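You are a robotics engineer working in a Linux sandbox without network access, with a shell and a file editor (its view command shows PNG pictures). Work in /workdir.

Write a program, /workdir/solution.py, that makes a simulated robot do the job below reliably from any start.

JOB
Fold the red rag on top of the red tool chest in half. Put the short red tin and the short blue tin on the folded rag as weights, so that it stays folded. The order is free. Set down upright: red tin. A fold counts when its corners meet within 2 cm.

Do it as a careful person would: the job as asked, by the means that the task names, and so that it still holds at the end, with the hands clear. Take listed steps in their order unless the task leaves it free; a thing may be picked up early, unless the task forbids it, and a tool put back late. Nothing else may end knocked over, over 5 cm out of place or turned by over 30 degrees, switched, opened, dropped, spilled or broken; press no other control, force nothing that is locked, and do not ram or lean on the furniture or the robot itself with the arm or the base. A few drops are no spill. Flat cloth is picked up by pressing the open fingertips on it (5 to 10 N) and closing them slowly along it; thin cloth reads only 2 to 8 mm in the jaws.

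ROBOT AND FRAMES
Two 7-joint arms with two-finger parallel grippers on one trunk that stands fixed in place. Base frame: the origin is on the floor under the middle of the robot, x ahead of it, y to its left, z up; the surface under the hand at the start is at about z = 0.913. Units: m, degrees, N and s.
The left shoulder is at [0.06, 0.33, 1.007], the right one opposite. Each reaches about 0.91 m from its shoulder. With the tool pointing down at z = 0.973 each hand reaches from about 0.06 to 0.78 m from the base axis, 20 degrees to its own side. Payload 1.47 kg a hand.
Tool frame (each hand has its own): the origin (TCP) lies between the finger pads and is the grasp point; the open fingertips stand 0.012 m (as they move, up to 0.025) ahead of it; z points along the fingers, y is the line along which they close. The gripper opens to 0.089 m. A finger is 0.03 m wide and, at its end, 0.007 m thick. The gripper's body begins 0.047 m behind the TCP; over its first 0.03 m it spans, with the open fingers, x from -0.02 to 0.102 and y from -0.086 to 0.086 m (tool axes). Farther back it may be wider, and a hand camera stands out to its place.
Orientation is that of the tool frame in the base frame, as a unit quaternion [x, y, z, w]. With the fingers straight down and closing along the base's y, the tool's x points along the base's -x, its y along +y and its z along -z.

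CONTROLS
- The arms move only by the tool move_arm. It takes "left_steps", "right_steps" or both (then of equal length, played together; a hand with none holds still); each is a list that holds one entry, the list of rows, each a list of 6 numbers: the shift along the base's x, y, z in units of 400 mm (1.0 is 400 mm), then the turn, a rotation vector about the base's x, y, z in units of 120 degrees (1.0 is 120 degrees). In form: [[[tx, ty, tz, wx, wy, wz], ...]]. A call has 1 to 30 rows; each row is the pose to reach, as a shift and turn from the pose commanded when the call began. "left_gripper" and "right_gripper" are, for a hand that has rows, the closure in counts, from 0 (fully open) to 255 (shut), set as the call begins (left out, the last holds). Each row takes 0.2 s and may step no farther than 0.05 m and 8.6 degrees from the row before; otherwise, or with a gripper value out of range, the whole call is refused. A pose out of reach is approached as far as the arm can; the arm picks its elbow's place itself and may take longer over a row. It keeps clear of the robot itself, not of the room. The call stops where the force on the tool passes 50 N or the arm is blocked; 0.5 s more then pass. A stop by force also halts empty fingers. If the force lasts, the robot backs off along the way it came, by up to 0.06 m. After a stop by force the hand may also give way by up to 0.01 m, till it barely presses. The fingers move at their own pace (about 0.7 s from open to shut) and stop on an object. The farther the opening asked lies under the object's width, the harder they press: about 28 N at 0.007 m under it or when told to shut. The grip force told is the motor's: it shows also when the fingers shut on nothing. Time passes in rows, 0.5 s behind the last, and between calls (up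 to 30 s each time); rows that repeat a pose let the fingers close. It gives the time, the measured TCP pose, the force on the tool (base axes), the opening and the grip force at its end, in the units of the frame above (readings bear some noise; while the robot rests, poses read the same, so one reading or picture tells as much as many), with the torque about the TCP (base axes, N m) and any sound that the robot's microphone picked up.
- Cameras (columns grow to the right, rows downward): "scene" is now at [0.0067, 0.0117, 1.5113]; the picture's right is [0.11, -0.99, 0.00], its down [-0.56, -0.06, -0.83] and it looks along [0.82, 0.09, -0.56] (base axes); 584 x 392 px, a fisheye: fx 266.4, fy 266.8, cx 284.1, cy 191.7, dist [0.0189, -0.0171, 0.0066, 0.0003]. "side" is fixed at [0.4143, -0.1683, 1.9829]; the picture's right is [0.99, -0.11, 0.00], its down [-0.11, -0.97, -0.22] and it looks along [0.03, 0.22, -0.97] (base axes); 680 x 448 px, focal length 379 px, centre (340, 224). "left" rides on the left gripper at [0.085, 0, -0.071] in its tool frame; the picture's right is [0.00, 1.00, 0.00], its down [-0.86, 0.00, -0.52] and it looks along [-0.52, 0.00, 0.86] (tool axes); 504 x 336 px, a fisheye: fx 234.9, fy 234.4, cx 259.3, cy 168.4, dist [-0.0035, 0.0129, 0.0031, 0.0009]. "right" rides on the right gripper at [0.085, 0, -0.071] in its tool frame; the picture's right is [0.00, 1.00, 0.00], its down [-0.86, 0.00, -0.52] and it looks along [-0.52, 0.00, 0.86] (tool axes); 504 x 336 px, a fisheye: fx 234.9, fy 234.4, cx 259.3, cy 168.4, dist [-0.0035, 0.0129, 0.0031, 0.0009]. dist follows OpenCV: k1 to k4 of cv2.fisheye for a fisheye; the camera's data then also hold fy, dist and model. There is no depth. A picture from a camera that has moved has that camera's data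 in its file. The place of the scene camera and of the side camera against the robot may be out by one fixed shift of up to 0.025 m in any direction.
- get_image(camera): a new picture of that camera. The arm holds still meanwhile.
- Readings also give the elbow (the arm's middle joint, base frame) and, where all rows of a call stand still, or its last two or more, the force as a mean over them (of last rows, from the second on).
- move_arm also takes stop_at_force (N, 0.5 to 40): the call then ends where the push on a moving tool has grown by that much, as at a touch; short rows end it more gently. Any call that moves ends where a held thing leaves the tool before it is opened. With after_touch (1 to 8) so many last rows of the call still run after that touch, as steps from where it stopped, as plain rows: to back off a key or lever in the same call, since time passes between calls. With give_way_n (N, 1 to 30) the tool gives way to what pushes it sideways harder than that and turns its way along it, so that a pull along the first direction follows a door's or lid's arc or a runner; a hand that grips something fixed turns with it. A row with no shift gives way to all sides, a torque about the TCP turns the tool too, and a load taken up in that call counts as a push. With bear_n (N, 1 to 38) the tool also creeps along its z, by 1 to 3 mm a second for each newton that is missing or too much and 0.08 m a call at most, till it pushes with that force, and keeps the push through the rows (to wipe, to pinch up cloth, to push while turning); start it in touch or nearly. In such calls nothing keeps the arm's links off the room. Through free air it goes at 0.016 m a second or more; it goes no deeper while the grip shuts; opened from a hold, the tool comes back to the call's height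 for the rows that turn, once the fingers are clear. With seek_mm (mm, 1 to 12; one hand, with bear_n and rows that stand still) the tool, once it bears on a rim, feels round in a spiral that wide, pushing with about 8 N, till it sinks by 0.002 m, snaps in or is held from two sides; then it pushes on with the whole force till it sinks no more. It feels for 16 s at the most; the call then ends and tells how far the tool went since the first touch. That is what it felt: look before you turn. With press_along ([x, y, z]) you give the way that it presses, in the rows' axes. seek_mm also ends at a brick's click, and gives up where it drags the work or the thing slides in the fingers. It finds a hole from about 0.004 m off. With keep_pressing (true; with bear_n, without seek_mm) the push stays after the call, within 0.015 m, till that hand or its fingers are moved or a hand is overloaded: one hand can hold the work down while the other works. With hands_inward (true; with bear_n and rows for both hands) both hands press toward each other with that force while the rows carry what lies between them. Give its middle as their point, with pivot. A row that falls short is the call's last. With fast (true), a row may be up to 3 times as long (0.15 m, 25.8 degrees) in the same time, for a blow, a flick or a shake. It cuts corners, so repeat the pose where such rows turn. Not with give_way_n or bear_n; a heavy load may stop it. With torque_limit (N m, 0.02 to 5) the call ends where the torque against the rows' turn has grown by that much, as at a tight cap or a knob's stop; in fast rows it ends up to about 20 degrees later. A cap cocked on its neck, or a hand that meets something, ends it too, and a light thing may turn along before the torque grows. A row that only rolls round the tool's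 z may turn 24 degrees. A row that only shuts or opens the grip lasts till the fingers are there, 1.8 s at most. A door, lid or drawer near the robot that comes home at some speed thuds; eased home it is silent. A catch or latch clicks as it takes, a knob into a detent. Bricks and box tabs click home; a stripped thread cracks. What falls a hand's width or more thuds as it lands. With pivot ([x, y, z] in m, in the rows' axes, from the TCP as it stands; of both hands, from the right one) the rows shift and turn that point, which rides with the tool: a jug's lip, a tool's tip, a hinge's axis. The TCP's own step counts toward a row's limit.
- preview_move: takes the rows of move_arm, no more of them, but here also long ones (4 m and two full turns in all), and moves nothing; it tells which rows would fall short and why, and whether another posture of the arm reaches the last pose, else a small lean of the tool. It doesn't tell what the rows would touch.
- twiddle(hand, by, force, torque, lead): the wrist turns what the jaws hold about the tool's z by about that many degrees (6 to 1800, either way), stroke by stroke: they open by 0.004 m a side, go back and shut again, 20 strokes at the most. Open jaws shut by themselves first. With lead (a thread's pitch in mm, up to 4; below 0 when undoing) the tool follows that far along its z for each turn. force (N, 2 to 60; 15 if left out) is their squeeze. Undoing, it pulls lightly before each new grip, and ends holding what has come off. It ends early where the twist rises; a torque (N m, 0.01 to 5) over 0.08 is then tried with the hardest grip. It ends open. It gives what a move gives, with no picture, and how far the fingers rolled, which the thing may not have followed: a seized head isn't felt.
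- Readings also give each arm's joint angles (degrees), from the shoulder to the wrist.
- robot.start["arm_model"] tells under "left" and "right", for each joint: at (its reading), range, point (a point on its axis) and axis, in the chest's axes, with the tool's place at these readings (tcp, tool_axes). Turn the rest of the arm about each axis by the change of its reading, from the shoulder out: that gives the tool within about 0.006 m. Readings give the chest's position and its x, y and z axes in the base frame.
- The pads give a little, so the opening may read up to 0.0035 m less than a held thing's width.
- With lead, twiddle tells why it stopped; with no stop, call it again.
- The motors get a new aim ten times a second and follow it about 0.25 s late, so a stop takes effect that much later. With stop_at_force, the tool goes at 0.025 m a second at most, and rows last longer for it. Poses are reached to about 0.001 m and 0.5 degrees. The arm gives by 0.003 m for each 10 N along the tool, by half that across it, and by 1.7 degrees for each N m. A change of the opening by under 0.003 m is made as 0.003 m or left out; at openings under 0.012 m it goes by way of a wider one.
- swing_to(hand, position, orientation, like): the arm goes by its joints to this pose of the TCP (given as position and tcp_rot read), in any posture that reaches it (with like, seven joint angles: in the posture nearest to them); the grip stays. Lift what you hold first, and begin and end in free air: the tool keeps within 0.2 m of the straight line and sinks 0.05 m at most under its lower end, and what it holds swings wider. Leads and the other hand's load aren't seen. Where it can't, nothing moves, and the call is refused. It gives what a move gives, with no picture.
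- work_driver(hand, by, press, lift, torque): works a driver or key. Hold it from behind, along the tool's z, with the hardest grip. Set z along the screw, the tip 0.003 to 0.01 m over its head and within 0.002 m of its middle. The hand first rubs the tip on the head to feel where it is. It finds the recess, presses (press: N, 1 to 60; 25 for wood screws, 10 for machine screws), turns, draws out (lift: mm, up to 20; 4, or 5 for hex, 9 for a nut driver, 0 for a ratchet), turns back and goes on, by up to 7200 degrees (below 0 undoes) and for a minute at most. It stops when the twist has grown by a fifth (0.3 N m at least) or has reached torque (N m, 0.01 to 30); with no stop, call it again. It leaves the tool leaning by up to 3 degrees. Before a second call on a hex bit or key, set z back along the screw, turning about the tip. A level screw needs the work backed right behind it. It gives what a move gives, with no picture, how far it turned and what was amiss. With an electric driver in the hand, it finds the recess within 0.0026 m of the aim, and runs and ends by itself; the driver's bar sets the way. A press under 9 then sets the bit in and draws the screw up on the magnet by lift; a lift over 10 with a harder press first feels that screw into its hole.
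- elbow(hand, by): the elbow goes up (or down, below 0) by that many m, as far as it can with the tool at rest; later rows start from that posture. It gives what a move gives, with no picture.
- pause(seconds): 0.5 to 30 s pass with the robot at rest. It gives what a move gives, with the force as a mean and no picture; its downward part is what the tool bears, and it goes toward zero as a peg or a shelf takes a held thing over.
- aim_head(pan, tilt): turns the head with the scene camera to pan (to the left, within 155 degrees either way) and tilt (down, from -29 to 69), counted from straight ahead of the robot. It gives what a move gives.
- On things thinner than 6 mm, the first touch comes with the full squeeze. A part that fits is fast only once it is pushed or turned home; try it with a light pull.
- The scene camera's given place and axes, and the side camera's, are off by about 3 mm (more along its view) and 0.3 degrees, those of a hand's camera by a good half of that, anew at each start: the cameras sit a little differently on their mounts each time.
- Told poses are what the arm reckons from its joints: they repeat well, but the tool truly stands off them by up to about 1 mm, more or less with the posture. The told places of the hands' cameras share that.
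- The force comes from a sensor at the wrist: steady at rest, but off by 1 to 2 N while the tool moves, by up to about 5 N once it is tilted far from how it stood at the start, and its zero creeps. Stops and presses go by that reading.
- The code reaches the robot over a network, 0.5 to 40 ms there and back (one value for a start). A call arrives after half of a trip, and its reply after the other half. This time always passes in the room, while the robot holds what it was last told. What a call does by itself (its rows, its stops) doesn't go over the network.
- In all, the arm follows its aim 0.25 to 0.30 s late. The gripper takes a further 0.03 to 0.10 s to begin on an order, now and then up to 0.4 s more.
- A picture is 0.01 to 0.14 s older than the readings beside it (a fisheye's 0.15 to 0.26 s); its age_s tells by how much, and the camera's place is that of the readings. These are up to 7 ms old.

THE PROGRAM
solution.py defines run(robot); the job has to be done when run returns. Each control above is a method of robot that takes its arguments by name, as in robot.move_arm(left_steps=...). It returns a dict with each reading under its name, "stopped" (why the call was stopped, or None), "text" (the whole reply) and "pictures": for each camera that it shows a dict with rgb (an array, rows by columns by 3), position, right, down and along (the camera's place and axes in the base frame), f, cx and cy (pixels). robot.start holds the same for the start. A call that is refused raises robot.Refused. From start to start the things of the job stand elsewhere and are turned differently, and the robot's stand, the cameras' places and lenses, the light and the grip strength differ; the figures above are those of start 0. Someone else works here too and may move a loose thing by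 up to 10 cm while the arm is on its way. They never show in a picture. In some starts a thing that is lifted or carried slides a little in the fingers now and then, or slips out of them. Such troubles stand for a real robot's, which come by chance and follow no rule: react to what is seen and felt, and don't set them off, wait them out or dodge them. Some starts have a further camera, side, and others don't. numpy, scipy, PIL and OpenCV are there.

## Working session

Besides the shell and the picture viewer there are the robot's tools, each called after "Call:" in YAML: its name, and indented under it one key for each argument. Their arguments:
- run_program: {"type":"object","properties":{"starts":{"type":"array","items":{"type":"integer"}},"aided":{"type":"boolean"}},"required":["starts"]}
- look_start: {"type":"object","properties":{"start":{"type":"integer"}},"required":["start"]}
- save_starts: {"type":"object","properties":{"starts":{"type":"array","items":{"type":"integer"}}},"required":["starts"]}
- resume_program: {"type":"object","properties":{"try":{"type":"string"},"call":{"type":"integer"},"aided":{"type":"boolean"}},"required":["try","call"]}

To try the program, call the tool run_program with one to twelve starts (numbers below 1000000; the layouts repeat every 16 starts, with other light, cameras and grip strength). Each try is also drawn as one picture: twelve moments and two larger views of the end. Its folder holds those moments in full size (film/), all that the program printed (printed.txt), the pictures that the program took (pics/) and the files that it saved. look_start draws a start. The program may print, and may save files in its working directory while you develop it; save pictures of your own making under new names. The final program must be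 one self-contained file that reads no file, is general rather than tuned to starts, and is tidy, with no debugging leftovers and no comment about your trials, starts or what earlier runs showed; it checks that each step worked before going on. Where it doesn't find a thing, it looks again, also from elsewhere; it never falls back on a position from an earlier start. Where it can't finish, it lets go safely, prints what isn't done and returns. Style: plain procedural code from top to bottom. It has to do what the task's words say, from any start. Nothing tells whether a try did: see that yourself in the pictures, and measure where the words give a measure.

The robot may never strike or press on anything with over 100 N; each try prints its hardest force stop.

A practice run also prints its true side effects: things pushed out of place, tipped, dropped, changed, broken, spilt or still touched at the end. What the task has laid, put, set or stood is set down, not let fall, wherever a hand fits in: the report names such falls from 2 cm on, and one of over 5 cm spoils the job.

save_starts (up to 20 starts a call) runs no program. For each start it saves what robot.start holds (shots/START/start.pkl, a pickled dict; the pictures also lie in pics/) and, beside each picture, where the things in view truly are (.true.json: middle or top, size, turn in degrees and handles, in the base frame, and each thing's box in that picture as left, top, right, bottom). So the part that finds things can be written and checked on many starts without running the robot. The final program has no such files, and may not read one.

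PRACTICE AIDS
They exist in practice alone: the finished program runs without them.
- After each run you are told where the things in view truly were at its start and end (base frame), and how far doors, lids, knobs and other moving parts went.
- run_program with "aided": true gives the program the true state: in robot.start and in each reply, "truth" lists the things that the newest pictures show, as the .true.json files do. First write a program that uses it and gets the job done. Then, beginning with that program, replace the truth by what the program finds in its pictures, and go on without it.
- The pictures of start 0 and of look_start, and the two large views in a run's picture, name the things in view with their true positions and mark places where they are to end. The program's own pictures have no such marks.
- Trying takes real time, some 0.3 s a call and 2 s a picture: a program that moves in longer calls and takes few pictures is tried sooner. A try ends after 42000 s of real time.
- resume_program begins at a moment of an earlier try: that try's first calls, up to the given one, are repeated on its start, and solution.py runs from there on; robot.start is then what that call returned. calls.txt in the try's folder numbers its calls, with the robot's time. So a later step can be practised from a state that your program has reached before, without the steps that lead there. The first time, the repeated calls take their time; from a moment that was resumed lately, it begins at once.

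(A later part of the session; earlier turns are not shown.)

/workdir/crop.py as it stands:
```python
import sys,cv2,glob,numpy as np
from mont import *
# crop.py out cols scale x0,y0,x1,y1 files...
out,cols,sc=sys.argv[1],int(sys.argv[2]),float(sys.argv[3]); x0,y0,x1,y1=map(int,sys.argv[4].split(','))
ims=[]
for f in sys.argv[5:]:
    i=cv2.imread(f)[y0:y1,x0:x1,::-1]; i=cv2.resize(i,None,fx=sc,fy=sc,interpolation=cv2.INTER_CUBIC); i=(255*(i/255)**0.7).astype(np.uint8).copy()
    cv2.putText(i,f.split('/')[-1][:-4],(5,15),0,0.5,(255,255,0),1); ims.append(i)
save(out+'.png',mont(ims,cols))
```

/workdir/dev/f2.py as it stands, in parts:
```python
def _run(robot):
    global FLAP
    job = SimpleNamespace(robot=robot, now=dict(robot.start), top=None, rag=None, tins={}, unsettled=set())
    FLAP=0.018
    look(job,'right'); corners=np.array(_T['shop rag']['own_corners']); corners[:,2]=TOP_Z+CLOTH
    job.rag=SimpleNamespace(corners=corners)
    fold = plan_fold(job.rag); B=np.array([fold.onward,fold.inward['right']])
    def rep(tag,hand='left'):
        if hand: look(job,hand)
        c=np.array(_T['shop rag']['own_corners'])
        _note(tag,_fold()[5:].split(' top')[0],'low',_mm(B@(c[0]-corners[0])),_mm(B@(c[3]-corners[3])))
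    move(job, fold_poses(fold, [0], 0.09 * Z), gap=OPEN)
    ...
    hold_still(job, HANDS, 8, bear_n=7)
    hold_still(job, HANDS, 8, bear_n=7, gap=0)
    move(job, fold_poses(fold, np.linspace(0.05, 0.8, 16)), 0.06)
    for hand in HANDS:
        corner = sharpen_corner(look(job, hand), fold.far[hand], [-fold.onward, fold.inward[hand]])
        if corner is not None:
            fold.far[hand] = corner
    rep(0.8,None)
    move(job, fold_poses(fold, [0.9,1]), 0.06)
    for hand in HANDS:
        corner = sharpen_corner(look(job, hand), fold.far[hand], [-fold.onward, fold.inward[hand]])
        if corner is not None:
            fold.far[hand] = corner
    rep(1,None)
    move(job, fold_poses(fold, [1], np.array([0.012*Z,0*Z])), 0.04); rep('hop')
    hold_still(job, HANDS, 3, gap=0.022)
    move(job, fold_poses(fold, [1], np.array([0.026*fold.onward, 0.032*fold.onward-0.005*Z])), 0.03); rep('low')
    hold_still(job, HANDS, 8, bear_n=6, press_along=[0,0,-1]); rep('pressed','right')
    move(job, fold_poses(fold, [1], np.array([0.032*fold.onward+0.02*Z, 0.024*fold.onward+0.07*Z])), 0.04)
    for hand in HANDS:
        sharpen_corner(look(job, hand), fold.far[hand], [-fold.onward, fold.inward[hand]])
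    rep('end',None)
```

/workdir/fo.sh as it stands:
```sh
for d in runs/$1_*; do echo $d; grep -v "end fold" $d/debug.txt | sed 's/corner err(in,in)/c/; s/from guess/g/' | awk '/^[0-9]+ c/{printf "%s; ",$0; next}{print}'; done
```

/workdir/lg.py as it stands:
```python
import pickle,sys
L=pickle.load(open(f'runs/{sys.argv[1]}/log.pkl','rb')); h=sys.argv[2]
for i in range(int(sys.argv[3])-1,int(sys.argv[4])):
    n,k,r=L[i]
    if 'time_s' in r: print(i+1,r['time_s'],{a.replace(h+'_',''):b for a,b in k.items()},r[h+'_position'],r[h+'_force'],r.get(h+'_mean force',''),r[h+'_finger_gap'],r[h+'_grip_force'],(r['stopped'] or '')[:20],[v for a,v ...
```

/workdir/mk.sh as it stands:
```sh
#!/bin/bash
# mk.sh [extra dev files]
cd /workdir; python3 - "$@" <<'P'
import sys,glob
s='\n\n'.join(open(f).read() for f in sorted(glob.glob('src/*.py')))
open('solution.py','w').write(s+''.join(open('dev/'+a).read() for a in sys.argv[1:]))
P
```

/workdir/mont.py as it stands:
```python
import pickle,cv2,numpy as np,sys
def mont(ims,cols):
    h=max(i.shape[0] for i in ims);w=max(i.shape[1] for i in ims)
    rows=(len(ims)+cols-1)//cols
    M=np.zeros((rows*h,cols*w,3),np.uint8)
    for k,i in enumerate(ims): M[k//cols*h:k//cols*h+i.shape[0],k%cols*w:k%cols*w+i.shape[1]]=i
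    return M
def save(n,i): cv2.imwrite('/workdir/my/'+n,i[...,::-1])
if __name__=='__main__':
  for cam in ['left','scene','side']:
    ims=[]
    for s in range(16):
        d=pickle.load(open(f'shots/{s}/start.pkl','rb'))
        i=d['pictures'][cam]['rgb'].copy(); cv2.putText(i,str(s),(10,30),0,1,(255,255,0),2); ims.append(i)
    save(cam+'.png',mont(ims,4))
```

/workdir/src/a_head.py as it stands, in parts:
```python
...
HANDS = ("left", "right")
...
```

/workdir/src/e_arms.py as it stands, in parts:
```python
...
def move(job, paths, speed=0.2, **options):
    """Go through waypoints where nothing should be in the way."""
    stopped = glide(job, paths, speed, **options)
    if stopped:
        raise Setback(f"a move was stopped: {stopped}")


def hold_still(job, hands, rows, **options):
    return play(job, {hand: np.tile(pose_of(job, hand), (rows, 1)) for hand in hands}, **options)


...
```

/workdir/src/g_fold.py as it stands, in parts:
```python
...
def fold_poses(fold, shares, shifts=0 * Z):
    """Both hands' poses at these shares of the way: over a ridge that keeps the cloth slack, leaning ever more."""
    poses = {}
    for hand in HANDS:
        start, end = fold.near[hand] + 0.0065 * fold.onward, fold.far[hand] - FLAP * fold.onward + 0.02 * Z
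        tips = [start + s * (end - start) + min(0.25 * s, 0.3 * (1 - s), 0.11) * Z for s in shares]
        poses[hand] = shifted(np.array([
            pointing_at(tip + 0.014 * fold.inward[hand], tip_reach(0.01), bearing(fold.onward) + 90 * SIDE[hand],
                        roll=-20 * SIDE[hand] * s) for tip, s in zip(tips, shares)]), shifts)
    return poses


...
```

Call:
run_program:
  starts: [13,14,4,9]
  aided: true

```text
start 13: the program ran to its end; ended at 34 s after 23 calls; force stops 0; side effects: none; picture: runs/017_start13/film.png
truly, at the start (base frame, m): shop rag middle [0.569, -0.051, 0.914], its own corners [[0.665, 0.149, 0.914], [0.38, 0.048, 0.914], [0.476, -0.241, 0.914], [0.761, -0.14, 0.914]], 100% lying open; mechanic's chest top top [0.57, 0.1, 0.913], turned -90.0 degrees; paste tin middle [0.528, 0.296, 0.948], turned 109.0 degrees; tips tin middle [0.638, 0.318, 0.938], turned 123.0 degrees; wax tin middle [0.436, 0.38, 0.943], turned 180.0 degrees; mechanic chest wrenches drawer middle [0.496, 0.1, 0.836], slid to 0.0 (shut 0.0, open 0.344); tee hex key middle [0.76, -0.025, 1.398], turned -90.0 degrees
truly, at the end (base frame, m): shop rag middle [0.652, -0.017, 0.915], its own corners [[0.677, 0.154, 0.914], [0.682, 0.146, 0.931], [0.756, -0.141, 0.923], [0.755, -0.14, 0.914]], 53% lying open; mechanic's chest top top [0.57, 0.1, 0.913], turned -90.0 degrees; paste tin middle [0.528, 0.296, 0.948], turned 109.0 degrees; tips tin middle [0.638, 0.318, 0.938], turned 123.0 degrees; mechanic chest wrenches drawer middle [0.496, 0.1, 0.836], slid to 0.0 (shut 0.0, open 0.344); mechanic chest sockets drawer middle [0.496, 0.1, 0.761], slid to 0.0 (shut 0.0, open 0.344); wax tin middle [0.436, 0.38, 0.943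], turned 180.0 degrees; mechanic chest drills drawer middle [0.496, 0.1, 0.686], slid to 0.0 (shut 0.0, open 0.344); tee hex key middle [0.76, -0.19, 1.395], turned -90.0 degrees; tee hex key middle [0.76, 0.14, 1.401], turned -90.0 degrees; tee hex key middle [0.76, -0.025, 1.398], turned -90.0 degrees; mechanic chest files drawer middle [0.496, 0.1, 0.611], slid to 0.0 (shut 0.0, open 0.344)
truly, parts that move: mechanic chest wrenches drawer slides from 0 (shut) to 344 (open) mm: 0 at the start, 0 to 0 on the way, 0 at the end; mechanic chest sockets drawer slides from 0 (shut) to 344 (open) mm: 0 at the start, 0 to 0 on the way, 0 at the end; mechanic chest drills drawer slides from 0 (shut) to 344 (open) mm: 0 at the start, 0 to 0 on the way, 0 at the end; mechanic chest files drawer slides from 0 (shut) to 344 (open) mm: 0 at the start, 0 to 0 on the way, 0 at the end; tip five drawer slides from 0 (shut) to 144 (open) mm: 0 at the start, 0 to 0 on the way, 0 at the end; mechanic chest clamps drawer slides from 0 (shut) to 344 (open) mm: 0 at the start, 0 to 0 on the way, 0 at the end

start 14: the program ran to its end; ended at 34 s after 23 calls; force stops 0; side effects: none; picture: runs/017_start14/film.png
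truly, at the start (base frame, m): shop rag middle [0.519, -0.051, 0.914], its own corners [[0.615, 0.149, 0.914], [0.33, 0.048, 0.914], [0.426, -0.241, 0.914], [0.711, -0.14, 0.914]], 100% lying open; mechanic's chest top top [0.52, 0.1, 0.913], turned -90.0 degrees; paste tin middle [0.542, 0.199, 0.948], turned -63.0 degrees; tips tin middle [0.517, 0.389, 0.938], turned -18.0 degrees; wax tin middle [0.376, 0.38, 0.943], turned 180.0 degrees; mechanic chest wrenches drawer middle [0.446, 0.1, 0.836], slid to 0.0 (shut 0.0, open 0.344); tee hex key middle [0.71, -0.025, 1.398], turned -90.0 degrees; tee hex key middle [0.71, -0.19, 1.395], turned -90.0 degrees; mechanic chest sockets drawer middle [0.446, 0.1, 0.761], slid to 0.0 (shut 0.0, open 0.344)
truly, at the end (base frame, m): shop rag middle [0.606, -0.017, 0.915], its own corners [[0.635, 0.153, 0.914], [0.632, 0.147, 0.924], [0.708, -0.144, 0.923], [0.706, -0.143, 0.914]], 53% lying open; mechanic's chest top top [0.52, 0.1, 0.913], turned -90.0 degrees; paste tin middle [0.542, 0.199, 0.948], turned -63.0 degrees; tips tin middle [0.517, 0.389, 0.938], turned -18.0 degrees; mechanic chest wrenches drawer middle [0.446, 0.1, 0.836], slid to 0.0 (shut 0.0, open 0.344); mechanic chest sockets drawer middle [0.446, 0.1, 0.761], slid to 0.0 (shut 0.0, open 0.344); wax tin middle [0.376, 0.38, 0.943], turned 180.0 degrees; mechanic chest drills drawer middle [0.446, 0.1, 0.686], slid to 0.0 (shut 0.0, open 0.344); tee hex key middle [0.71, -0.19, 1.395], turned -90.0 degrees; tee hex key middle [0.71, 0.14, 1.401], turned -90.0 degrees; tee hex key middle [0.71, -0.025, 1.398], turned -90.0 degrees
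truly, parts that move: mechanic chest wrenches drawer slides from 0 (shut) to 344 (open) mm: 0 at the start, 0 to 0 on the way, 0 at the end; mechanic chest sockets drawer slides from 0 (shut) to 344 (open) mm: 0 at the start, 0 to 0 on the way, 0 at the end; mechanic chest drills drawer slides from 0 (shut) to 344 (open) mm: 0 at the start, 0 to 0 on the way, 0 at the end; mechanic chest files drawer slides from 0 (shut) to 344 (open) mm: 0 at the start, 0 to 0 on the way, 0 at the end; tip five drawer slides from 0 (shut) to 144 (open) mm: 0 at the start, 0 to 0 on the way, 0 at the end; mechanic chest clamps drawer slides from 0 (shut) to 344 (open) mm: 0 at the start, 0 to 0 on the way, 0 at the end

start 4: the program ran to its end; ended at 34 s after 23 calls; force stops 0; side effects: none; picture: runs/017_start4/film.png
truly, at the start (base frame, m): shop rag middle [0.569, -0.001, 0.914], its own corners [[0.665, 0.199, 0.914], [0.38, 0.098, 0.914], [0.476, -0.191, 0.914], [0.761, -0.09, 0.914]], 100% lying open; mechanic's chest top top [0.57, 0.15, 0.913], turned -90.0 degrees; paste tin middle [0.561, 0.349, 0.948], turned -77.0 degrees; tips tin middle [0.772, 0.252, 0.938], turned 144.0 degrees; mechanic chest wrenches drawer middle [0.496, 0.15, 0.836], slid to 0.0 (shut 0.0, open 0.344); tee hex key middle [0.76, -0.14, 1.395], turned -90.0 degrees
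truly, at the end (base frame, m): shop rag middle [0.655, 0.032, 0.915], its own corners [[0.686, 0.203, 0.914], [0.68, 0.195, 0.924], [0.756, -0.096, 0.924], [0.757, -0.092, 0.914]], 52% lying open; mechanic's chest top top [0.57, 0.15, 0.913], turned -90.0 degrees; paste tin middle [0.561, 0.349, 0.948], turned -77.0 degrees; tips tin middle [0.772, 0.252, 0.938], turned 144.0 degrees; mechanic chest wrenches drawer middle [0.496, 0.15, 0.836], slid to 0.0 (shut 0.0, open 0.344); wax tin middle [0.648, 0.43, 0.943], turned 180.0 degrees; mechanic chest sockets drawer middle [0.496, 0.15, 0.761], slid to 0.0 (shut 0.0, open 0.344); mechanic chest drills drawer middle [0.496, 0.15, 0.686], slid to 0.0 (shut 0.0, open 0.344); tee hex key middle [0.76, -0.14, 1.395], turned -90.0 degrees; tee hex key middle [0.76, 0.19, 1.401], turned -90.0 degrees; tee hex key middle [0.76, 0.025, 1.398], turned -90.0 degrees; mechanic chest files drawer middle [0.496, 0.15, 0.611], slid to 0.0 (shut 0.0, open 0.344)
truly, parts that move: mechanic chest wrenches drawer slides from 0 (shut) to 344 (open) mm: 0 at the start, 0 to 0 on the way, 0 at the end; mechanic chest sockets drawer slides from 0 (shut) to 344 (open) mm: 0 at the start, 0 to 0 on the way, 0 at the end; mechanic chest drills drawer slides from 0 (shut) to 344 (open) mm: 0 at the start, 0 to 0 on the way, 0 at the end; mechanic chest files drawer slides from 0 (shut) to 344 (open) mm: 0 at the start, 0 to 0 on the way, 0 at the end; tip five drawer slides from 0 (shut) to 144 (open) mm: 0 at the start, 0 to 0 on the way, 0 at the end; mechanic chest clamps drawer slides from 0 (shut) to 344 (open) mm: 0 at the start, 0 to 0 on the way, 0 at the end

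start 9: the program ran to its end; ended at 34 s after 23 calls; force stops 0; side effects: none; picture: runs/017_start9/film.png
truly, at the start (base frame, m): shop rag middle [0.569, -0.101, 0.914], its own corners [[0.665, 0.099, 0.914], [0.38, -0.002, 0.914], [0.476, -0.291, 0.914], [0.761, -0.19, 0.914]], 100% lying open; mechanic's chest top top [0.57, 0.05, 0.913], turned -90.0 degrees; paste tin middle [0.444, 0.193, 0.948], turned 33.0 degrees; tips tin middle [0.617, 0.3, 0.938], turned 177.0 degrees; wax tin middle [0.53, 0.284, 0.943], turned 180.0 degrees; mechanic chest wrenches drawer middle [0.496, 0.05, 0.836], slid to 0.0 (shut 0.0, open 0.344)
truly, at the end (base frame, m): shop rag middle [0.654, -0.068, 0.915], its own corners [[0.678, 0.103, 0.914], [0.671, 0.097, 0.924], [0.76, -0.19, 0.924], [0.759, -0.19, 0.914]], 52% lying open; mechanic's chest top top [0.57, 0.05, 0.913], turned -90.0 degrees; paste tin middle [0.444, 0.193, 0.948], turned 33.0 degrees; tips tin middle [0.617, 0.3, 0.938], turned 177.0 degrees; wax tin middle [0.53, 0.284, 0.943], turned 180.0 degrees; mechanic chest wrenches drawer middle [0.496, 0.05, 0.836], slid to 0.0 (shut 0.0, open 0.344); mechanic chest sockets drawer middle [0.496, 0.05, 0.761], slid to 0.0 (shut 0.0, open 0.344); mechanic chest drills drawer middle [0.496, 0.05, 0.686], slid to 0.0 (shut 0.0, open 0.344); tee hex key middle [0.76, -0.24, 1.395], turned -90.0 degrees; tee hex key middle [0.76, 0.09, 1.401], turned -90.0 degrees; tee hex key middle [0.76, -0.075, 1.398], turned -90.0 degrees; mechanic chest files drawer middle [0.496, 0.05, 0.611], slid to 0.0 (shut 0.0, open 0.344)
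truly, parts that move: mechanic chest wrenches drawer slides from 0 (shut) to 344 (open) mm: 0 at the start, 0 to 0 on the way, 0 at the end; mechanic chest sockets drawer slides from 0 (shut) to 344 (open) mm: 0 at the start, 0 to 0 on the way, 0 at the end; mechanic chest drills drawer slides from 0 (shut) to 344 (open) mm: 0 at the start, 0 to 0 on the way, 0 at the end; mechanic chest files drawer slides from 0 (shut) to 344 (open) mm: 0 at the start, 0 to 0 on the way, 0 at the end; tip five drawer slides from 0 (shut) to 144 (open) mm: 0 at the start, 0 to 0 on the way, 0 at the end; mechanic chest clamps drawer slides from 0 (shut) to 344 (open) mm: 0 at the start, 0 to 0 on the way, 0 at the end
```

```bash
cd /workdir && sh fo.sh 017; ls runs/017_start4/pics/*.png | xargs -n1 basename | tr '\n' ' '
```

```text
runs/017_start13
3 c [2, 3] g [2, 3]; 4 c [0, 0] g [0, 0]; 9 c [0, 3] g [2, 3]; 10 c [2, 0] g [12, 1]; 10 0.8 L[-87, -21, 63] R[-65, -2, 72] low [-2, 1] [-10, 1]
12 corner None; 13 corner None; 13 1 L[-44, -23, 10] R[-19, -1, 21] low [11, 0] [-12, 2]
15 hop L[-44, -24, 9] R[-19, -2, 21] low [14, 0] [-12, 2]
18 low L[-4, -12, 23] R[1, 0, 10] low [14, 0] [-12, 2]
20 pressed L[5, -7, 8] R[-1, -1, 2] low [13, 1] [-6, 2]
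22 c [-8, 4] g [-23, 1]; 23 c [-3, -3] g [-10, -2]; 23 end L[3, -9, 17] R[1, -1, 9] low [13, 1] [-6, 2]
runs/017_start14
3 c [1, 5] g [1, 5]; 4 c [0, 1] g [0, 1]; 9 c [1, 5] g [-3, 7]; 10 c [0, 0] g [12, -1]; 10 0.8 L[-78, 0, 75] R[-63, -2, 72] low [3, -2] [-12, -1]
12 corner None; 13 corner None; 13 1 L[-29, -6, 22] R[-17, -3, 22] low [15, -2] [-13, 0]
15 hop L[-29, -6, 22] R[-18, -3, 20] low [15, -2] [-13, 0]
18 low L[-6, -6, 14] R[2, -1, 9] low [15, -2] [-13, 0]
20 pressed L[-7, -5, 5] R[-1, -2, 2] low [20, -3] [-4, 0]
22 c [2, 5] g [-16, 1]; 23 c [-4, -3] g [-11, -3]; 23 end L[-4, -5, 10] R[2, -1, 9] low [20, -3] [-6, -1]
runs/017_start4
3 c [1, 1] g [1, 1]; 4 c [-2, 0] g [-2, 0]; 9 c [-1, 1] g [-1, 4]; 10 c [3, -1] g [15, -3]; 10 0.8 L[-75, 0, 72] R[-65, 0, 72] low [0, -3] [-12, -2]
12 corner None; 13 corner None; 13 1 L[-29, -4, 20] R[-20, -3, 21] low [12, -3] [-13, -1]
15 hop L[-30, -5, 21] R[-21, -3, 21] low [13, -2] [-13, -1]
18 low L[-7, -7, 11] R[-1, -3, 9] low [13, -2] [-13, -1]
20 pressed L[-11, -7, 6] R[-5, -4, 2] low [21, -3] [-3, 0]
22 c [3, 1] g [-17, 0]; 23 c [2, -5] g [-9, -3]; 23 end L[-8, -6, 10] R[-2, -4, 10] low [21, -3] [-4, -1]
runs/017_start9
3 c [-1, 0] g [-1, 0]; 4 c [-1, -2] g [-1, -2]; 9 c [2, 0] g [6, 1]; 10 c [1, -1] g [11, -2]; 10 0.8 L[-72, -3, 72] R[-66, 0, 73] low [-3, -1] [-10, -1]
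12 corner None; 13 corner None; 13 1 L[-29, -6, 21] R[-19, -2, 20] low [7, 0] [-10, 1]
15 hop L[-30, -5, 20] R[-19, -2, 21] low [7, 0] [-10, 1]
18 low L[-9, -5, 12] R[1, 0, 9] low [7, 0] [-10, 1]
20 pressed L[-12, -4, 3] R[-3, 0, 3] low [14, -2] [-1, 0]
22 c [3, 0] g [-17, -1]; 23 c [-3, -4] g [-13, -1]; 23 end L[-8, -4, 10] R[1, 0, 10] low [14, -1] [-2, 1]
000_left.png 000_right.png 000_scene.png 000_side.png 001_right.png 003_left.png 004_right.png 011_left.png 012_right.png 014_left.png 015_right.png 018_left.png 021_left.png 024_right.png 026_left.png 027_right.png 
```

```bash
cd /workdir && python3 crop.py a 5 2.0 170,90,350,250 runs/017_start13/pics/0{11,14,21,26}_left.png runs/016_start13/pics/011_left.png runs/017_start14/pics/0{11,14,21,26}_left.png runs/017_start14/pics/015_right.png; for s in 13 14 4 9; do python3 lg.py 017_start$s left 5 8; done
```

```text
5 7.6 {'gripper': 160, 'right_gripper': 160} [0.3934, 0.0354, 0.9447] [0.1, 0.0, 0.2]  0.0328 0.0  []
6 9.8 {'bear_n': 7} [0.3952, 0.0343, 0.9383] [0.2, 1.4, 7.1] [0.12, 0.96, 5.07] 0.0332 1.1  []
7 12.4 {'bear_n': 7, 'gripper': 255, 'right_gripper': 255} [0.3948, 0.0332, 0.9392] [0.4, -1.3, 7.3] [0.4, -1.15, 7.04] 0.002 23.2  []
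8 18.5 {} [0.5937, 0.1096, 1.0108] [0.4, -2.0, 0.8]  0.002 23.6  []
5 7.6 {'gripper': 160, 'right_gripper': 160} [0.3428, 0.0332, 0.9447] [0.3, -0.1, 0.1]  0.0328 0.0  []
6 9.8 {'bear_n': 7} [0.3437, 0.0326, 0.9372] [0.1, 1.1, 7.1] [0.11, 0.49, 4.35] 0.0332 0.5  []
7 12.3 {'bear_n': 7, 'gripper': 255, 'right_gripper': 255} [0.3443, 0.0325, 0.9374] [-0.1, -0.5, 6.7] [0.2, -0.11, 7.13] 0.0023 25.1  []
8 18.5 {} [0.5431, 0.1088, 1.0115] [0.9, -2.2, 0.2]  0.0023 24.9  []
5 7.6 {'gripper': 160, 'right_gripper': 160} [0.3913, 0.0856, 0.9448] [-0.1, -0.4, -0.2]  0.0328 0.1  []
6 9.8 {'bear_n': 7} [0.3933, 0.0852, 0.9389] [0.9, 0.9, 7.1] [0.22, 0.44, 5.1] 0.0332 0.9  []
7 12.1 {'bear_n': 7, 'gripper': 255, 'right_gripper': 255} [0.393, 0.0843, 0.9395] [-0.3, -0.3, 6.6] [-0.08, -0.05, 6.98] 0.002 28.2  []
8 18.3 {} [0.5928, 0.1602, 1.0108] [0.2, -1.1, -0.2]  0.002 27.7  []
5 7.6 {'gripper': 160, 'right_gripper': 160} [0.3893, -0.0136, 0.9449] [-0.1, 0.2, 0.3]  0.0333 0.0  []
6 9.7 {'bear_n': 7} [0.39, -0.0139, 0.9387] [0.1, -0.4, 6.4] [0.13, 0.07, 4.95] 0.0337 0.2  []
7 12.2 {'bear_n': 7, 'gripper': 255, 'right_gripper': 255} [0.3905, -0.0139, 0.9389] [-0.2, 1.1, 6.8] [-0.04, 0.87, 7.03] 0.0019 27.9  []
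8 18.4 {} [0.5918, 0.0594, 1.0102] [-0.3, -0.3, 0.2]  0.0019 28.3  []
```

View /workdir/my/a.png

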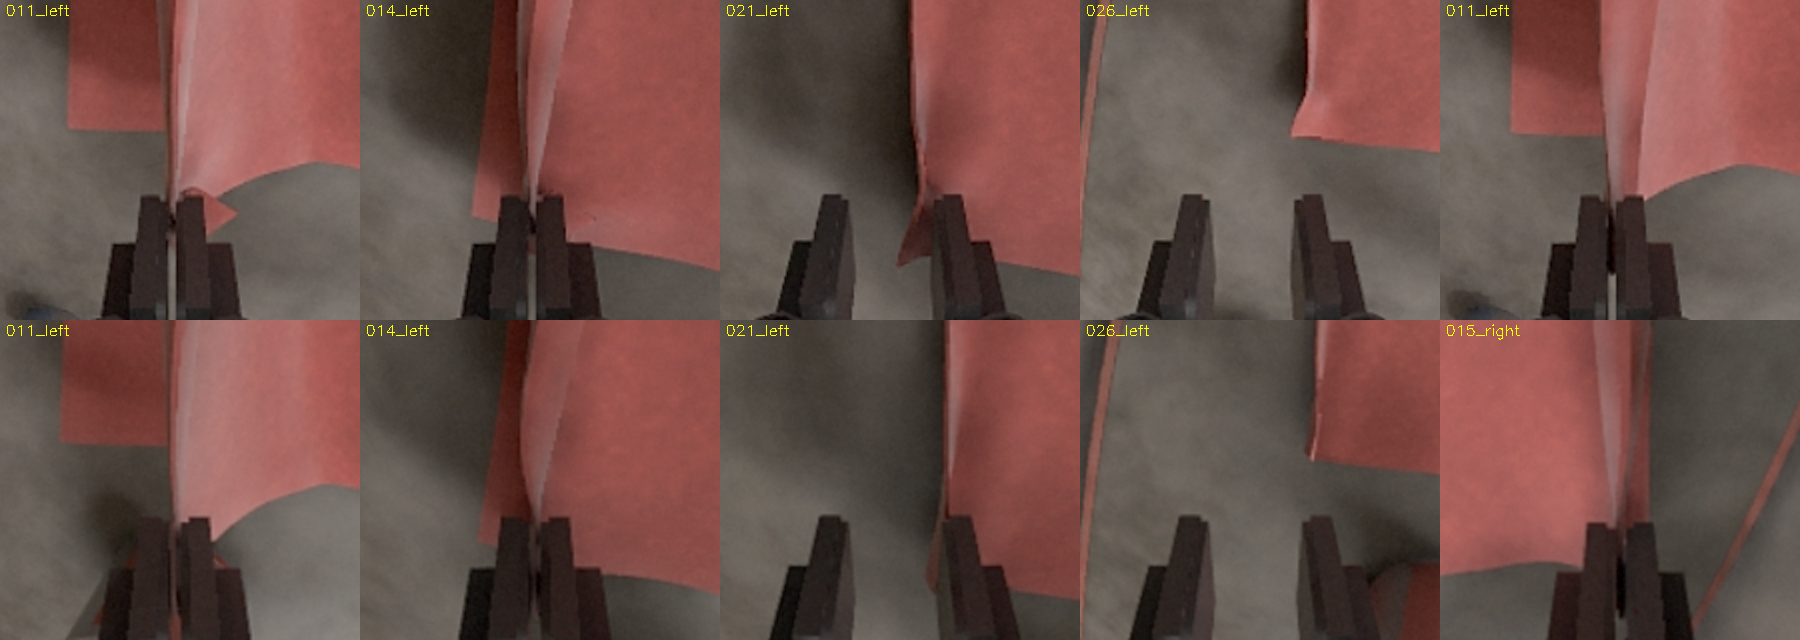

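```bash
cd /workdir && sed -i 's/tip + 0.014 \* fold.inward/tip + 0.007 * fold.inward/' src/g_fold.py && python3 - <<'P'
s=open('dev/f2.py').read()
a=s.index("    move(job, fold_poses(fold, [0.9,1]), 0.06)\n"); b=s.index("    hold_still(job, HANDS, 3, gap=0.022)")
s=s[:a]+"    move(job, fold_poses(fold, [0.9,1]), 0.06)\n"+s[b:]
s=s.replace("FLAP=0.018","FLAP=0.014").replace("; rep('pressed','right')","")
open('dev/f2.py','w').write(s)
P
./mk.sh dbg.py f2.py
```

```text
(no output)
```

Call:
run_program:
  starts: [13,14,4,9,200,201,202,204]
  aided: true

```text
start 13: the program ran to its end; ended at 32 s after 18 calls; force stops 0; side effects: none; picture: runs/018_start13/film.png
truly, at the start (base frame, m): shop rag middle [0.569, -0.051, 0.914], its own corners [[0.665, 0.149, 0.914], [0.38, 0.048, 0.914], [0.476, -0.241, 0.914], [0.761, -0.14, 0.914]], 100% lying open; mechanic's chest top top [0.57, 0.1, 0.913], turned -90.0 degrees; paste tin middle [0.528, 0.296, 0.948], turned 109.0 degrees; tips tin middle [0.638, 0.318, 0.938], turned 123.0 degrees; wax tin middle [0.436, 0.38, 0.943], turned 180.0 degrees; mechanic chest wrenches drawer middle [0.496, 0.1, 0.836], slid to 0.0 (shut 0.0, open 0.344); tee hex key middle [0.76, -0.025, 1.398], turned -90.0 degrees
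truly, at the end (base frame, m): shop rag middle [0.65, -0.023, 0.915], its own corners [[0.672, 0.149, 0.914], [0.673, 0.143, 0.925], [0.755, -0.143, 0.924], [0.757, -0.141, 0.914]], 52% lying open; mechanic's chest top top [0.57, 0.1, 0.913], turned -90.0 degrees; paste tin middle [0.528, 0.296, 0.948], turned 109.0 degrees; tips tin middle [0.638, 0.318, 0.938], turned 123.0 degrees; mechanic chest wrenches drawer middle [0.496, 0.1, 0.836], slid to 0.0 (shut 0.0, open 0.344); mechanic chest sockets drawer middle [0.496, 0.1, 0.761], slid to 0.0 (shut 0.0, open 0.344); wax tin middle [0.436, 0.38, 0.943], turned 180.0 degrees; mechanic chest drills drawer middle [0.496, 0.1, 0.686], slid to 0.0 (shut 0.0, open 0.344); tee hex key middle [0.76, -0.19, 1.395], turned -90.0 degrees; tee hex key middle [0.76, 0.14, 1.401], turned -90.0 degrees; tee hex key middle [0.76, -0.025, 1.398], turned -90.0 degrees
truly, parts that move: mechanic chest wrenches drawer slides from 0 (shut) to 344 (open) mm: 0 at the start, 0 to 0 on the way, 0 at the end; mechanic chest sockets drawer slides from 0 (shut) to 344 (open) mm: 0 at the start, 0 to 0 on the way, 0 at the end; mechanic chest drills drawer slides from 0 (shut) to 344 (open) mm: 0 at the start, 0 to 0 on the way, 0 at the end; mechanic chest files drawer slides from 0 (shut) to 344 (open) mm: 0 at the start, 0 to 0 on the way, 0 at the end; tip five drawer slides from 0 (shut) to 144 (open) mm: 0 at the start, 0 to 0 on the way, 0 at the end; mechanic chest clamps drawer slides from 0 (shut) to 344 (open) mm: 0 at the start, 0 to 0 on the way, 0 at the end

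start 14: the program ran to its end; ended at 31 s after 18 calls; force stops 0; side effects: none; picture: runs/018_start14/film.png
truly, at the start (base frame, m): shop rag middle [0.519, -0.051, 0.914], its own corners [[0.615, 0.149, 0.914], [0.33, 0.048, 0.914], [0.426, -0.241, 0.914], [0.711, -0.14, 0.914]], 100% lying open; mechanic's chest top top [0.52, 0.1, 0.913], turned -90.0 degrees; paste tin middle [0.542, 0.199, 0.948], turned -63.0 degrees; tips tin middle [0.517, 0.389, 0.938], turned -18.0 degrees; wax tin middle [0.376, 0.38, 0.943], turned 180.0 degrees; mechanic chest wrenches drawer middle [0.446, 0.1, 0.836], slid to 0.0 (shut 0.0, open 0.344); tee hex key middle [0.71, -0.025, 1.398], turned -90.0 degrees; tee hex key middle [0.71, -0.19, 1.395], turned -90.0 degrees; mechanic chest sockets drawer middle [0.446, 0.1, 0.761], slid to 0.0 (shut 0.0, open 0.344)
truly, at the end (base frame, m): shop rag middle [0.606, -0.019, 0.915], its own corners [[0.629, 0.151, 0.914], [0.624, 0.146, 0.923], [0.712, -0.141, 0.922], [0.709, -0.142, 0.914]], 53% lying open; mechanic's chest top top [0.52, 0.1, 0.913], turned -90.0 degrees; paste tin middle [0.542, 0.199, 0.948], turned -63.0 degrees; tips tin middle [0.517, 0.389, 0.938], turned -18.0 degrees; mechanic chest wrenches drawer middle [0.446, 0.1, 0.836], slid to 0.0 (shut 0.0, open 0.344); mechanic chest sockets drawer middle [0.446, 0.1, 0.761], slid to 0.0 (shut 0.0, open 0.344); wax tin middle [0.376, 0.38, 0.943], turned 180.0 degrees; mechanic chest drills drawer middle [0.446, 0.1, 0.686], slid to 0.0 (shut 0.0, open 0.344); tee hex key middle [0.71, -0.19, 1.395], turned -90.0 degrees; tee hex key middle [0.71, 0.14, 1.401], turned -90.0 degrees; tee hex key middle [0.71, -0.025, 1.398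], turned -90.0 degrees
truly, parts that move: mechanic chest wrenches drawer slides from 0 (shut) to 344 (open) mm: 0 at the start, 0 to 0 on the way, 0 at the end; mechanic chest sockets drawer slides from 0 (shut) to 344 (open) mm: 0 at the start, 0 to 0 on the way, 0 at the end; mechanic chest drills drawer slides from 0 (shut) to 344 (open) mm: 0 at the start, 0 to 0 on the way, 0 at the end; mechanic chest files drawer slides from 0 (shut) to 344 (open) mm: 0 at the start, 0 to 0 on the way, 0 at the end; tip five drawer slides from 0 (shut) to 144 (open) mm: 0 at the start, 0 to 0 on the way, 0 at the end; mechanic chest clamps drawer slides from 0 (shut) to 344 (open) mm: 0 at the start, 0 to 0 on the way, 0 at the end

start 4: the program ran to its end; ended at 31 s after 18 calls; force stops 0; side effects: none; picture: runs/018_start4/film.png
truly, at the start (base frame, m): shop rag middle [0.569, -0.001, 0.914], its own corners [[0.665, 0.199, 0.914], [0.38, 0.098, 0.914], [0.476, -0.191, 0.914], [0.761, -0.09, 0.914]], 100% lying open; mechanic's chest top top [0.57, 0.15, 0.913], turned -90.0 degrees; paste tin middle [0.561, 0.349, 0.948], turned -77.0 degrees; tips tin middle [0.772, 0.252, 0.938], turned 144.0 degrees; mechanic chest wrenches drawer middle [0.496, 0.15, 0.836], slid to 0.0 (shut 0.0, open 0.344); tee hex key middle [0.76, -0.14, 1.395], turned -90.0 degrees
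truly, at the end (base frame, m): shop rag middle [0.649, 0.029, 0.915], its own corners [[0.676, 0.2, 0.914], [0.677, 0.195, 0.924], [0.759, -0.095, 0.923], [0.752, -0.093, 0.914]], 53% lying open; mechanic's chest top top [0.57, 0.15, 0.913], turned -90.0 degrees; paste tin middle [0.561, 0.349, 0.948], turned -77.0 degrees; tips tin middle [0.772, 0.252, 0.938], turned 144.0 degrees; wax tin middle [0.648, 0.43, 0.943], turned 180.0 degrees; mechanic chest wrenches drawer middle [0.496, 0.15, 0.836], slid to 0.0 (shut 0.0, open 0.344); mechanic chest sockets drawer middle [0.496, 0.15, 0.761], slid to 0.0 (shut 0.0, open 0.344); mechanic chest drills drawer middle [0.496, 0.15, 0.686], slid to 0.0 (shut 0.0, open 0.344); tee hex key middle [0.76, -0.14, 1.395], turned -90.0 degrees; tee hex key middle [0.76, 0.19, 1.401], turned -90.0 degrees; tee hex key middle [0.76, 0.025, 1.398], turned -90.0 degrees; mechanic chest files drawer middle [0.496, 0.15, 0.611], slid to 0.0 (shut 0.0, open 0.344)
truly, parts that move: mechanic chest wrenches drawer slides from 0 (shut) to 344 (open) mm: 0 at the start, 0 to 0 on the way, 0 at the end; mechanic chest sockets drawer slides from 0 (shut) to 344 (open) mm: 0 at the start, 0 to 0 on the way, 0 at the end; mechanic chest drills drawer slides from 0 (shut) to 344 (open) mm: 0 at the start, 0 to 0 on the way, 0 at the end; mechanic chest files drawer slides from 0 (shut) to 344 (open) mm: 0 at the start, 0 to 0 on the way, 0 at the end; tip five drawer slides from 0 (shut) to 144 (open) mm: 0 at the start, 0 to 0 on the way, 0 at the end; mechanic chest clamps drawer slides from 0 (shut) to 344 (open) mm: 0 at the start, 0 to 0 on the way, 0 at the end

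start 9: the program ran to its end; ended at 31 s after 18 calls; force stops 0; side effects: none; picture: runs/018_start9/film.png
truly, at the start (base frame, m): shop rag middle [0.569, -0.101, 0.914], its own corners [[0.665, 0.099, 0.914], [0.38, -0.002, 0.914], [0.476, -0.291, 0.914], [0.761, -0.19, 0.914]], 100% lying open; mechanic's chest top top [0.57, 0.05, 0.913], turned -90.0 degrees; paste tin middle [0.444, 0.193, 0.948], turned 33.0 degrees; tips tin middle [0.617, 0.3, 0.938], turned 177.0 degrees; wax tin middle [0.53, 0.284, 0.943], turned 180.0 degrees; mechanic chest wrenches drawer middle [0.496, 0.05, 0.836], slid to 0.0 (shut 0.0, open 0.344)
truly, at the end (base frame, m): shop rag middle [0.652, -0.066, 0.915], its own corners [[0.682, 0.104, 0.914], [0.674, 0.097, 0.923], [0.76, -0.19, 0.923], [0.753, -0.191, 0.914]], 53% lying open; mechanic's chest top top [0.57, 0.05, 0.913], turned -90.0 degrees; paste tin middle [0.444, 0.193, 0.948], turned 33.0 degrees; tips tin middle [0.617, 0.3, 0.938], turned 177.0 degrees; wax tin middle [0.53, 0.284, 0.943], turned 180.0 degrees; mechanic chest wrenches drawer middle [0.496, 0.05, 0.836], slid to 0.0 (shut 0.0, open 0.344); mechanic chest sockets drawer middle [0.496, 0.05, 0.761], slid to 0.0 (shut 0.0, open 0.344); mechanic chest drills drawer middle [0.496, 0.05, 0.686], slid to 0.0 (shut 0.0, open 0.344); tee hex key middle [0.76, -0.24, 1.395], turned -90.0 degrees; tee hex key middle [0.76, 0.09, 1.401], turned -90.0 degrees; tee hex key middle [0.76, -0.075, 1.398], turned -90.0 degrees; mechanic chest files drawer middle [0.496, 0.05, 0.611], slid to 0.0 (shut 0.0, open 0.344)
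truly, parts that move: mechanic chest wrenches drawer slides from 0 (shut) to 344 (open) mm: 0 at the start, 0 to 0 on the way, 0 at the end; mechanic chest sockets drawer slides from 0 (shut) to 344 (open) mm: 0 at the start, 0 to 0 on the way, 0 at the end; mechanic chest drills drawer slides from 0 (shut) to 344 (open) mm: 0 at the start, 0 to 0 on the way, 0 at the end; mechanic chest files drawer slides from 0 (shut) to 344 (open) mm: 0 at the start, 0 to 0 on the way, 0 at the end; tip five drawer slides from 0 (shut) to 144 (open) mm: 0 at the start, 0 to 0 on the way, 0 at the end; mechanic chest clamps drawer slides from 0 (shut) to 344 (open) mm: 0 at the start, 0 to 0 on the way, 0 at the end

start 200: the program ran to its end; ended at 31 s after 18 calls; force stops 0; side effects: none; picture: runs/018_start200/film.png
truly, at the start (base frame, m): shop rag middle [0.519, -0.051, 0.914], its own corners [[0.615, 0.149, 0.914], [0.33, 0.048, 0.914], [0.426, -0.241, 0.914], [0.711, -0.14, 0.914]], 100% lying open; mechanic's chest top top [0.52, 0.1, 0.913], turned -90.0 degrees; paste tin middle [0.381, 0.284, 0.948], turned -68.0 degrees; tips tin middle [0.664, 0.244, 0.938], turned 163.0 degrees; mechanic chest wrenches drawer middle [0.446, 0.1, 0.836], slid to 0.0 (shut 0.0, open 0.344); wax tin middle [0.581, 0.38, 0.943], turned 180.0 degrees; mechanic chest sockets drawer middle [0.446, 0.1, 0.761], slid to 0.0 (shut 0.0, open 0.344); tee hex key middle [0.71, -0.025, 1.398], turned -90.0 degrees
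truly, at the end (base frame, m): shop rag middle [0.605, -0.016, 0.915], its own corners [[0.632, 0.154, 0.914], [0.625, 0.149, 0.924], [0.71, -0.139, 0.923], [0.707, -0.14, 0.914]], 52% lying open; mechanic's chest top top [0.52, 0.1, 0.913], turned -90.0 degrees; paste tin middle [0.381, 0.284, 0.948], turned -68.0 degrees; tips tin middle [0.664, 0.244, 0.938], turned 163.0 degrees; mechanic chest wrenches drawer middle [0.446, 0.1, 0.836], slid to 0.0 (shut 0.0, open 0.344); wax tin middle [0.581, 0.38, 0.943], turned 180.0 degrees; mechanic chest sockets drawer middle [0.446, 0.1, 0.761], slid to 0.0 (shut 0.0, open 0.344); mechanic chest drills drawer middle [0.446, 0.1, 0.686], slid to 0.0 (shut 0.0, open 0.344); tee hex key middle [0.71, -0.19, 1.395], turned -90.0 degrees; tee hex key middle [0.71, -0.025, 1.398], turned -90.0 degrees; tee hex key middle [0.71, 0.14, 1.401], turned -90.0 degrees; mechanic chest files drawer middle [0.446, 0.1, 0.611], slid to 0.0 (shut 0.0, open 0.344)
truly, parts that move: mechanic chest wrenches drawer slides from 0 (shut) to 344 (open) mm: 0 at the start, 0 to 0 on the way, 0 at the end; mechanic chest sockets drawer slides from 0 (shut) to 344 (open) mm: 0 at the start, 0 to 0 on the way, 0 at the end; mechanic chest drills drawer slides from 0 (shut) to 344 (open) mm: 0 at the start, 0 to 0 on the way, 0 at the end; mechanic chest files drawer slides from 0 (shut) to 344 (open) mm: 0 at the start, 0 to 0 on the way, 0 at the end; tip five drawer slides from 0 (shut) to 144 (open) mm: 0 at the start, 0 to 0 on the way, 0 at the end; mechanic chest clamps drawer slides from 0 (shut) to 344 (open) mm: 0 at the start, 0 to 0 on the way, 0 at the end

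start 201: the program ran to its end; ended at 32 s after 18 calls; force stops 0; side effects: none; picture: runs/018_start201/film.png
truly, at the start (base frame, m): shop rag middle [0.569, -0.101, 0.914], its own corners [[0.665, 0.099, 0.914], [0.38, -0.002, 0.914], [0.476, -0.291, 0.914], [0.761, -0.19, 0.914]], 100% lying open; mechanic's chest top top [0.57, 0.05, 0.913], turned -90.0 degrees; paste tin middle [0.444, 0.193, 0.948], turned 33.0 degrees; tips tin middle [0.617, 0.3, 0.938], turned 177.0 degrees; wax tin middle [0.53, 0.284, 0.943], turned 180.0 degrees; mechanic chest wrenches drawer middle [0.496, 0.05, 0.836], slid to 0.0 (shut 0.0, open 0.344); mechanic chest sockets drawer middle [0.496, 0.05, 0.761], slid to 0.0 (shut 0.0, open 0.344)
truly, at the end (base frame, m): shop rag middle [0.652, -0.074, 0.915], its own corners [[0.668, 0.098, 0.914], [0.663, 0.091, 0.924], [0.764, -0.19, 0.923], [0.762, -0.19, 0.914]], 53% lying open; mechanic's chest top top [0.57, 0.05, 0.913], turned -90.0 degrees; paste tin middle [0.444, 0.193, 0.948], turned 33.0 degrees; tips tin middle [0.617, 0.3, 0.938], turned 177.0 degrees; wax tin middle [0.53, 0.284, 0.943], turned 180.0 degrees; mechanic chest wrenches drawer middle [0.496, 0.05, 0.836], slid to 0.0 (shut 0.0, open 0.344); mechanic chest sockets drawer middle [0.496, 0.05, 0.761], slid to 0.0 (shut 0.0, open 0.344); mechanic chest drills drawer middle [0.496, 0.05, 0.686], slid to 0.0 (shut 0.0, open 0.344); tee hex key middle [0.76, -0.24, 1.395], turned -90.0 degrees; tee hex key middle [0.76, -0.075, 1.398], turned -90.0 degrees; tee hex key middle [0.76, 0.09, 1.401], turned -90.0 degrees; mechanic chest files drawer middle [0.496, 0.05, 0.611], slid to 0.0 (shut 0.0, open 0.344)
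truly, parts that move: mechanic chest wrenches drawer slides from 0 (shut) to 344 (open) mm: 0 at the start, 0 to 0 on the way, 0 at the end; mechanic chest sockets drawer slides from 0 (shut) to 344 (open) mm: 0 at the start, 0 to 0 on the way, 0 at the end; mechanic chest drills drawer slides from 0 (shut) to 344 (open) mm: 0 at the start, 0 to 0 on the way, 0 at the end; mechanic chest files drawer slides from 0 (shut) to 344 (open) mm: 0 at the start, 0 to 0 on the way, 0 at the end; tip five drawer slides from 0 (shut) to 144 (open) mm: 0 at the start, 0 to 0 on the way, 0 at the end; mechanic chest clamps drawer slides from 0 (shut) to 344 (open) mm: 0 at the start, 0 to 0 on the way, 0 at the end

start 202: the program ran to its end; ended at 31 s after 18 calls; force stops 0; side effects: none; picture: runs/018_start202/film.png
truly, at the start (base frame, m): shop rag middle [0.519, -0.001, 0.914], its own corners [[0.615, 0.199, 0.914], [0.33, 0.098, 0.914], [0.426, -0.191, 0.914], [0.711, -0.09, 0.914]], 100% lying open; mechanic's chest top top [0.52, 0.15, 0.913], turned -90.0 degrees; paste tin middle [0.345, 0.391, 0.948], turned 58.0 degrees; tips tin middle [0.671, 0.272, 0.938], turned 41.0 degrees; wax tin middle [0.48, 0.397, 0.943], turned 180.0 degrees; mechanic chest wrenches drawer middle [0.446, 0.15, 0.836], slid to 0.0 (shut 0.0, open 0.344); tee hex key middle [0.71, 0.355, 1.404], turned -90.0 degrees; tee hex key middle [0.71, 0.19, 1.401], turned -90.0 degrees; tee hex key middle [0.71, -0.14, 1.395], turned -90.0 degrees
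truly, at the end (base frame, m): shop rag middle [0.601, 0.031, 0.915], its own corners [[0.632, 0.201, 0.914], [0.623, 0.194, 0.923], [0.701, -0.093, 0.925], [0.703, -0.093, 0.914]], 52% lying open; mechanic's chest top top [0.52, 0.15, 0.913], turned -90.0 degrees; paste tin middle [0.345, 0.391, 0.948], turned 58.0 degrees; tips tin middle [0.671, 0.272, 0.938], turned 41.0 degrees; mechanic chest wrenches drawer middle [0.446, 0.15, 0.836], slid to 0.0 (shut 0.0, open 0.344); wax tin middle [0.48, 0.397, 0.943], turned 180.0 degrees; mechanic chest sockets drawer middle [0.446, 0.15, 0.761], slid to 0.0 (shut 0.0, open 0.344); mechanic chest drills drawer middle [0.446, 0.15, 0.686], slid to 0.0 (shut 0.0, open 0.344); tee hex key middle [0.71, -0.14, 1.395], turned -90.0 degrees; tee hex key middle [0.71, 0.19, 1.401], turned -90.0 degrees; tee hex key middle [0.71, 0.025, 1.398], turned -90.0 degrees; mechanic chest files drawer middle [0.446, 0.15, 0.611], slid to 0.0 (shut 0.0, open 0.344)
truly, parts that move: mechanic chest wrenches drawer slides from 0 (shut) to 344 (open) mm: 0 at the start, 0 to 0 on the way, 0 at the end; mechanic chest sockets drawer slides from 0 (shut) to 344 (open) mm: 0 at the start, 0 to 0 on the way, 0 at the end; mechanic chest drills drawer slides from 0 (shut) to 344 (open) mm: 0 at the start, 0 to 0 on the way, 0 at the end; mechanic chest files drawer slides from 0 (shut) to 344 (open) mm: 0 at the start, 0 to 0 on the way, 0 at the end; tip five drawer slides from 0 (shut) to 144 (open) mm: 0 at the start, 0 to 0 on the way, 0 at the end; mechanic chest clamps drawer slides from 0 (shut) to 344 (open) mm: 0 at the start, 0 to 0 on the way, 0 at the end

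start 204: the program ran to its end; ended at 31 s after 18 calls; force stops 0; side effects: none; picture: runs/018_start204/film.png
truly, at the start (base frame, m): shop rag middle [0.569, -0.101, 0.914], its own corners [[0.665, 0.099, 0.914], [0.38, -0.002, 0.914], [0.476, -0.291, 0.914], [0.761, -0.19, 0.914]], 100% lying open; mechanic's chest top top [0.57, 0.05, 0.913], turned -90.0 degrees; paste tin middle [0.418, 0.212, 0.948], turned -168.0 degrees; tips tin middle [0.588, 0.325, 0.938], turned 173.0 degrees; wax tin middle [0.431, 0.33, 0.943], turned 180.0 degrees; mechanic chest wrenches drawer middle [0.496, 0.05, 0.836], slid to 0.0 (shut 0.0, open 0.344); mechanic chest sockets drawer middle [0.496, 0.05, 0.761], slid to 0.0 (shut 0.0, open 0.344)
truly, at the end (base frame, m): shop rag middle [0.653, -0.066, 0.915], its own corners [[0.686, 0.104, 0.914], [0.682, 0.097, 0.924], [0.758, -0.193, 0.922], [0.751, -0.193, 0.914]], 53% lying open; mechanic's chest top top [0.57, 0.05, 0.913], turned -90.0 degrees; paste tin middle [0.418, 0.212, 0.948], turned -168.0 degrees; tips tin middle [0.588, 0.325, 0.938], turned 173.0 degrees; mechanic chest wrenches drawer middle [0.496, 0.05, 0.836], slid to 0.0 (shut 0.0, open 0.344); mechanic chest sockets drawer middle [0.496, 0.05, 0.761], slid to 0.0 (shut 0.0, open 0.344); wax tin middle [0.431, 0.33, 0.943], turned 180.0 degrees; mechanic chest drills drawer middle [0.496, 0.05, 0.686], slid to 0.0 (shut 0.0, open 0.344); tee hex key middle [0.76, -0.24, 1.395], turned -90.0 degrees; tee hex key middle [0.76, 0.09, 1.401], turned -90.0 degrees; tee hex key middle [0.76, -0.075, 1.398], turned -90.0 degrees
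truly, parts that move: mechanic chest wrenches drawer slides from 0 (shut) to 344 (open) mm: 0 at the start, 0 to 0 on the way, 0 at the end; mechanic chest sockets drawer slides from 0 (shut) to 344 (open) mm: 0 at the start, 0 to 0 on the way, 0 at the end; mechanic chest drills drawer slides from 0 (shut) to 344 (open) mm: 0 at the start, 0 to 0 on the way, 0 at the end; mechanic chest files drawer slides from 0 (shut) to 344 (open) mm: 0 at the start, 0 to 0 on the way, 0 at the end; tip five drawer slides from 0 (shut) to 144 (open) mm: 0 at the start, 0 to 0 on the way, 0 at the end; mechanic chest clamps drawer slides from 0 (shut) to 344 (open) mm: 0 at the start, 0 to 0 on the way, 0 at the end
```

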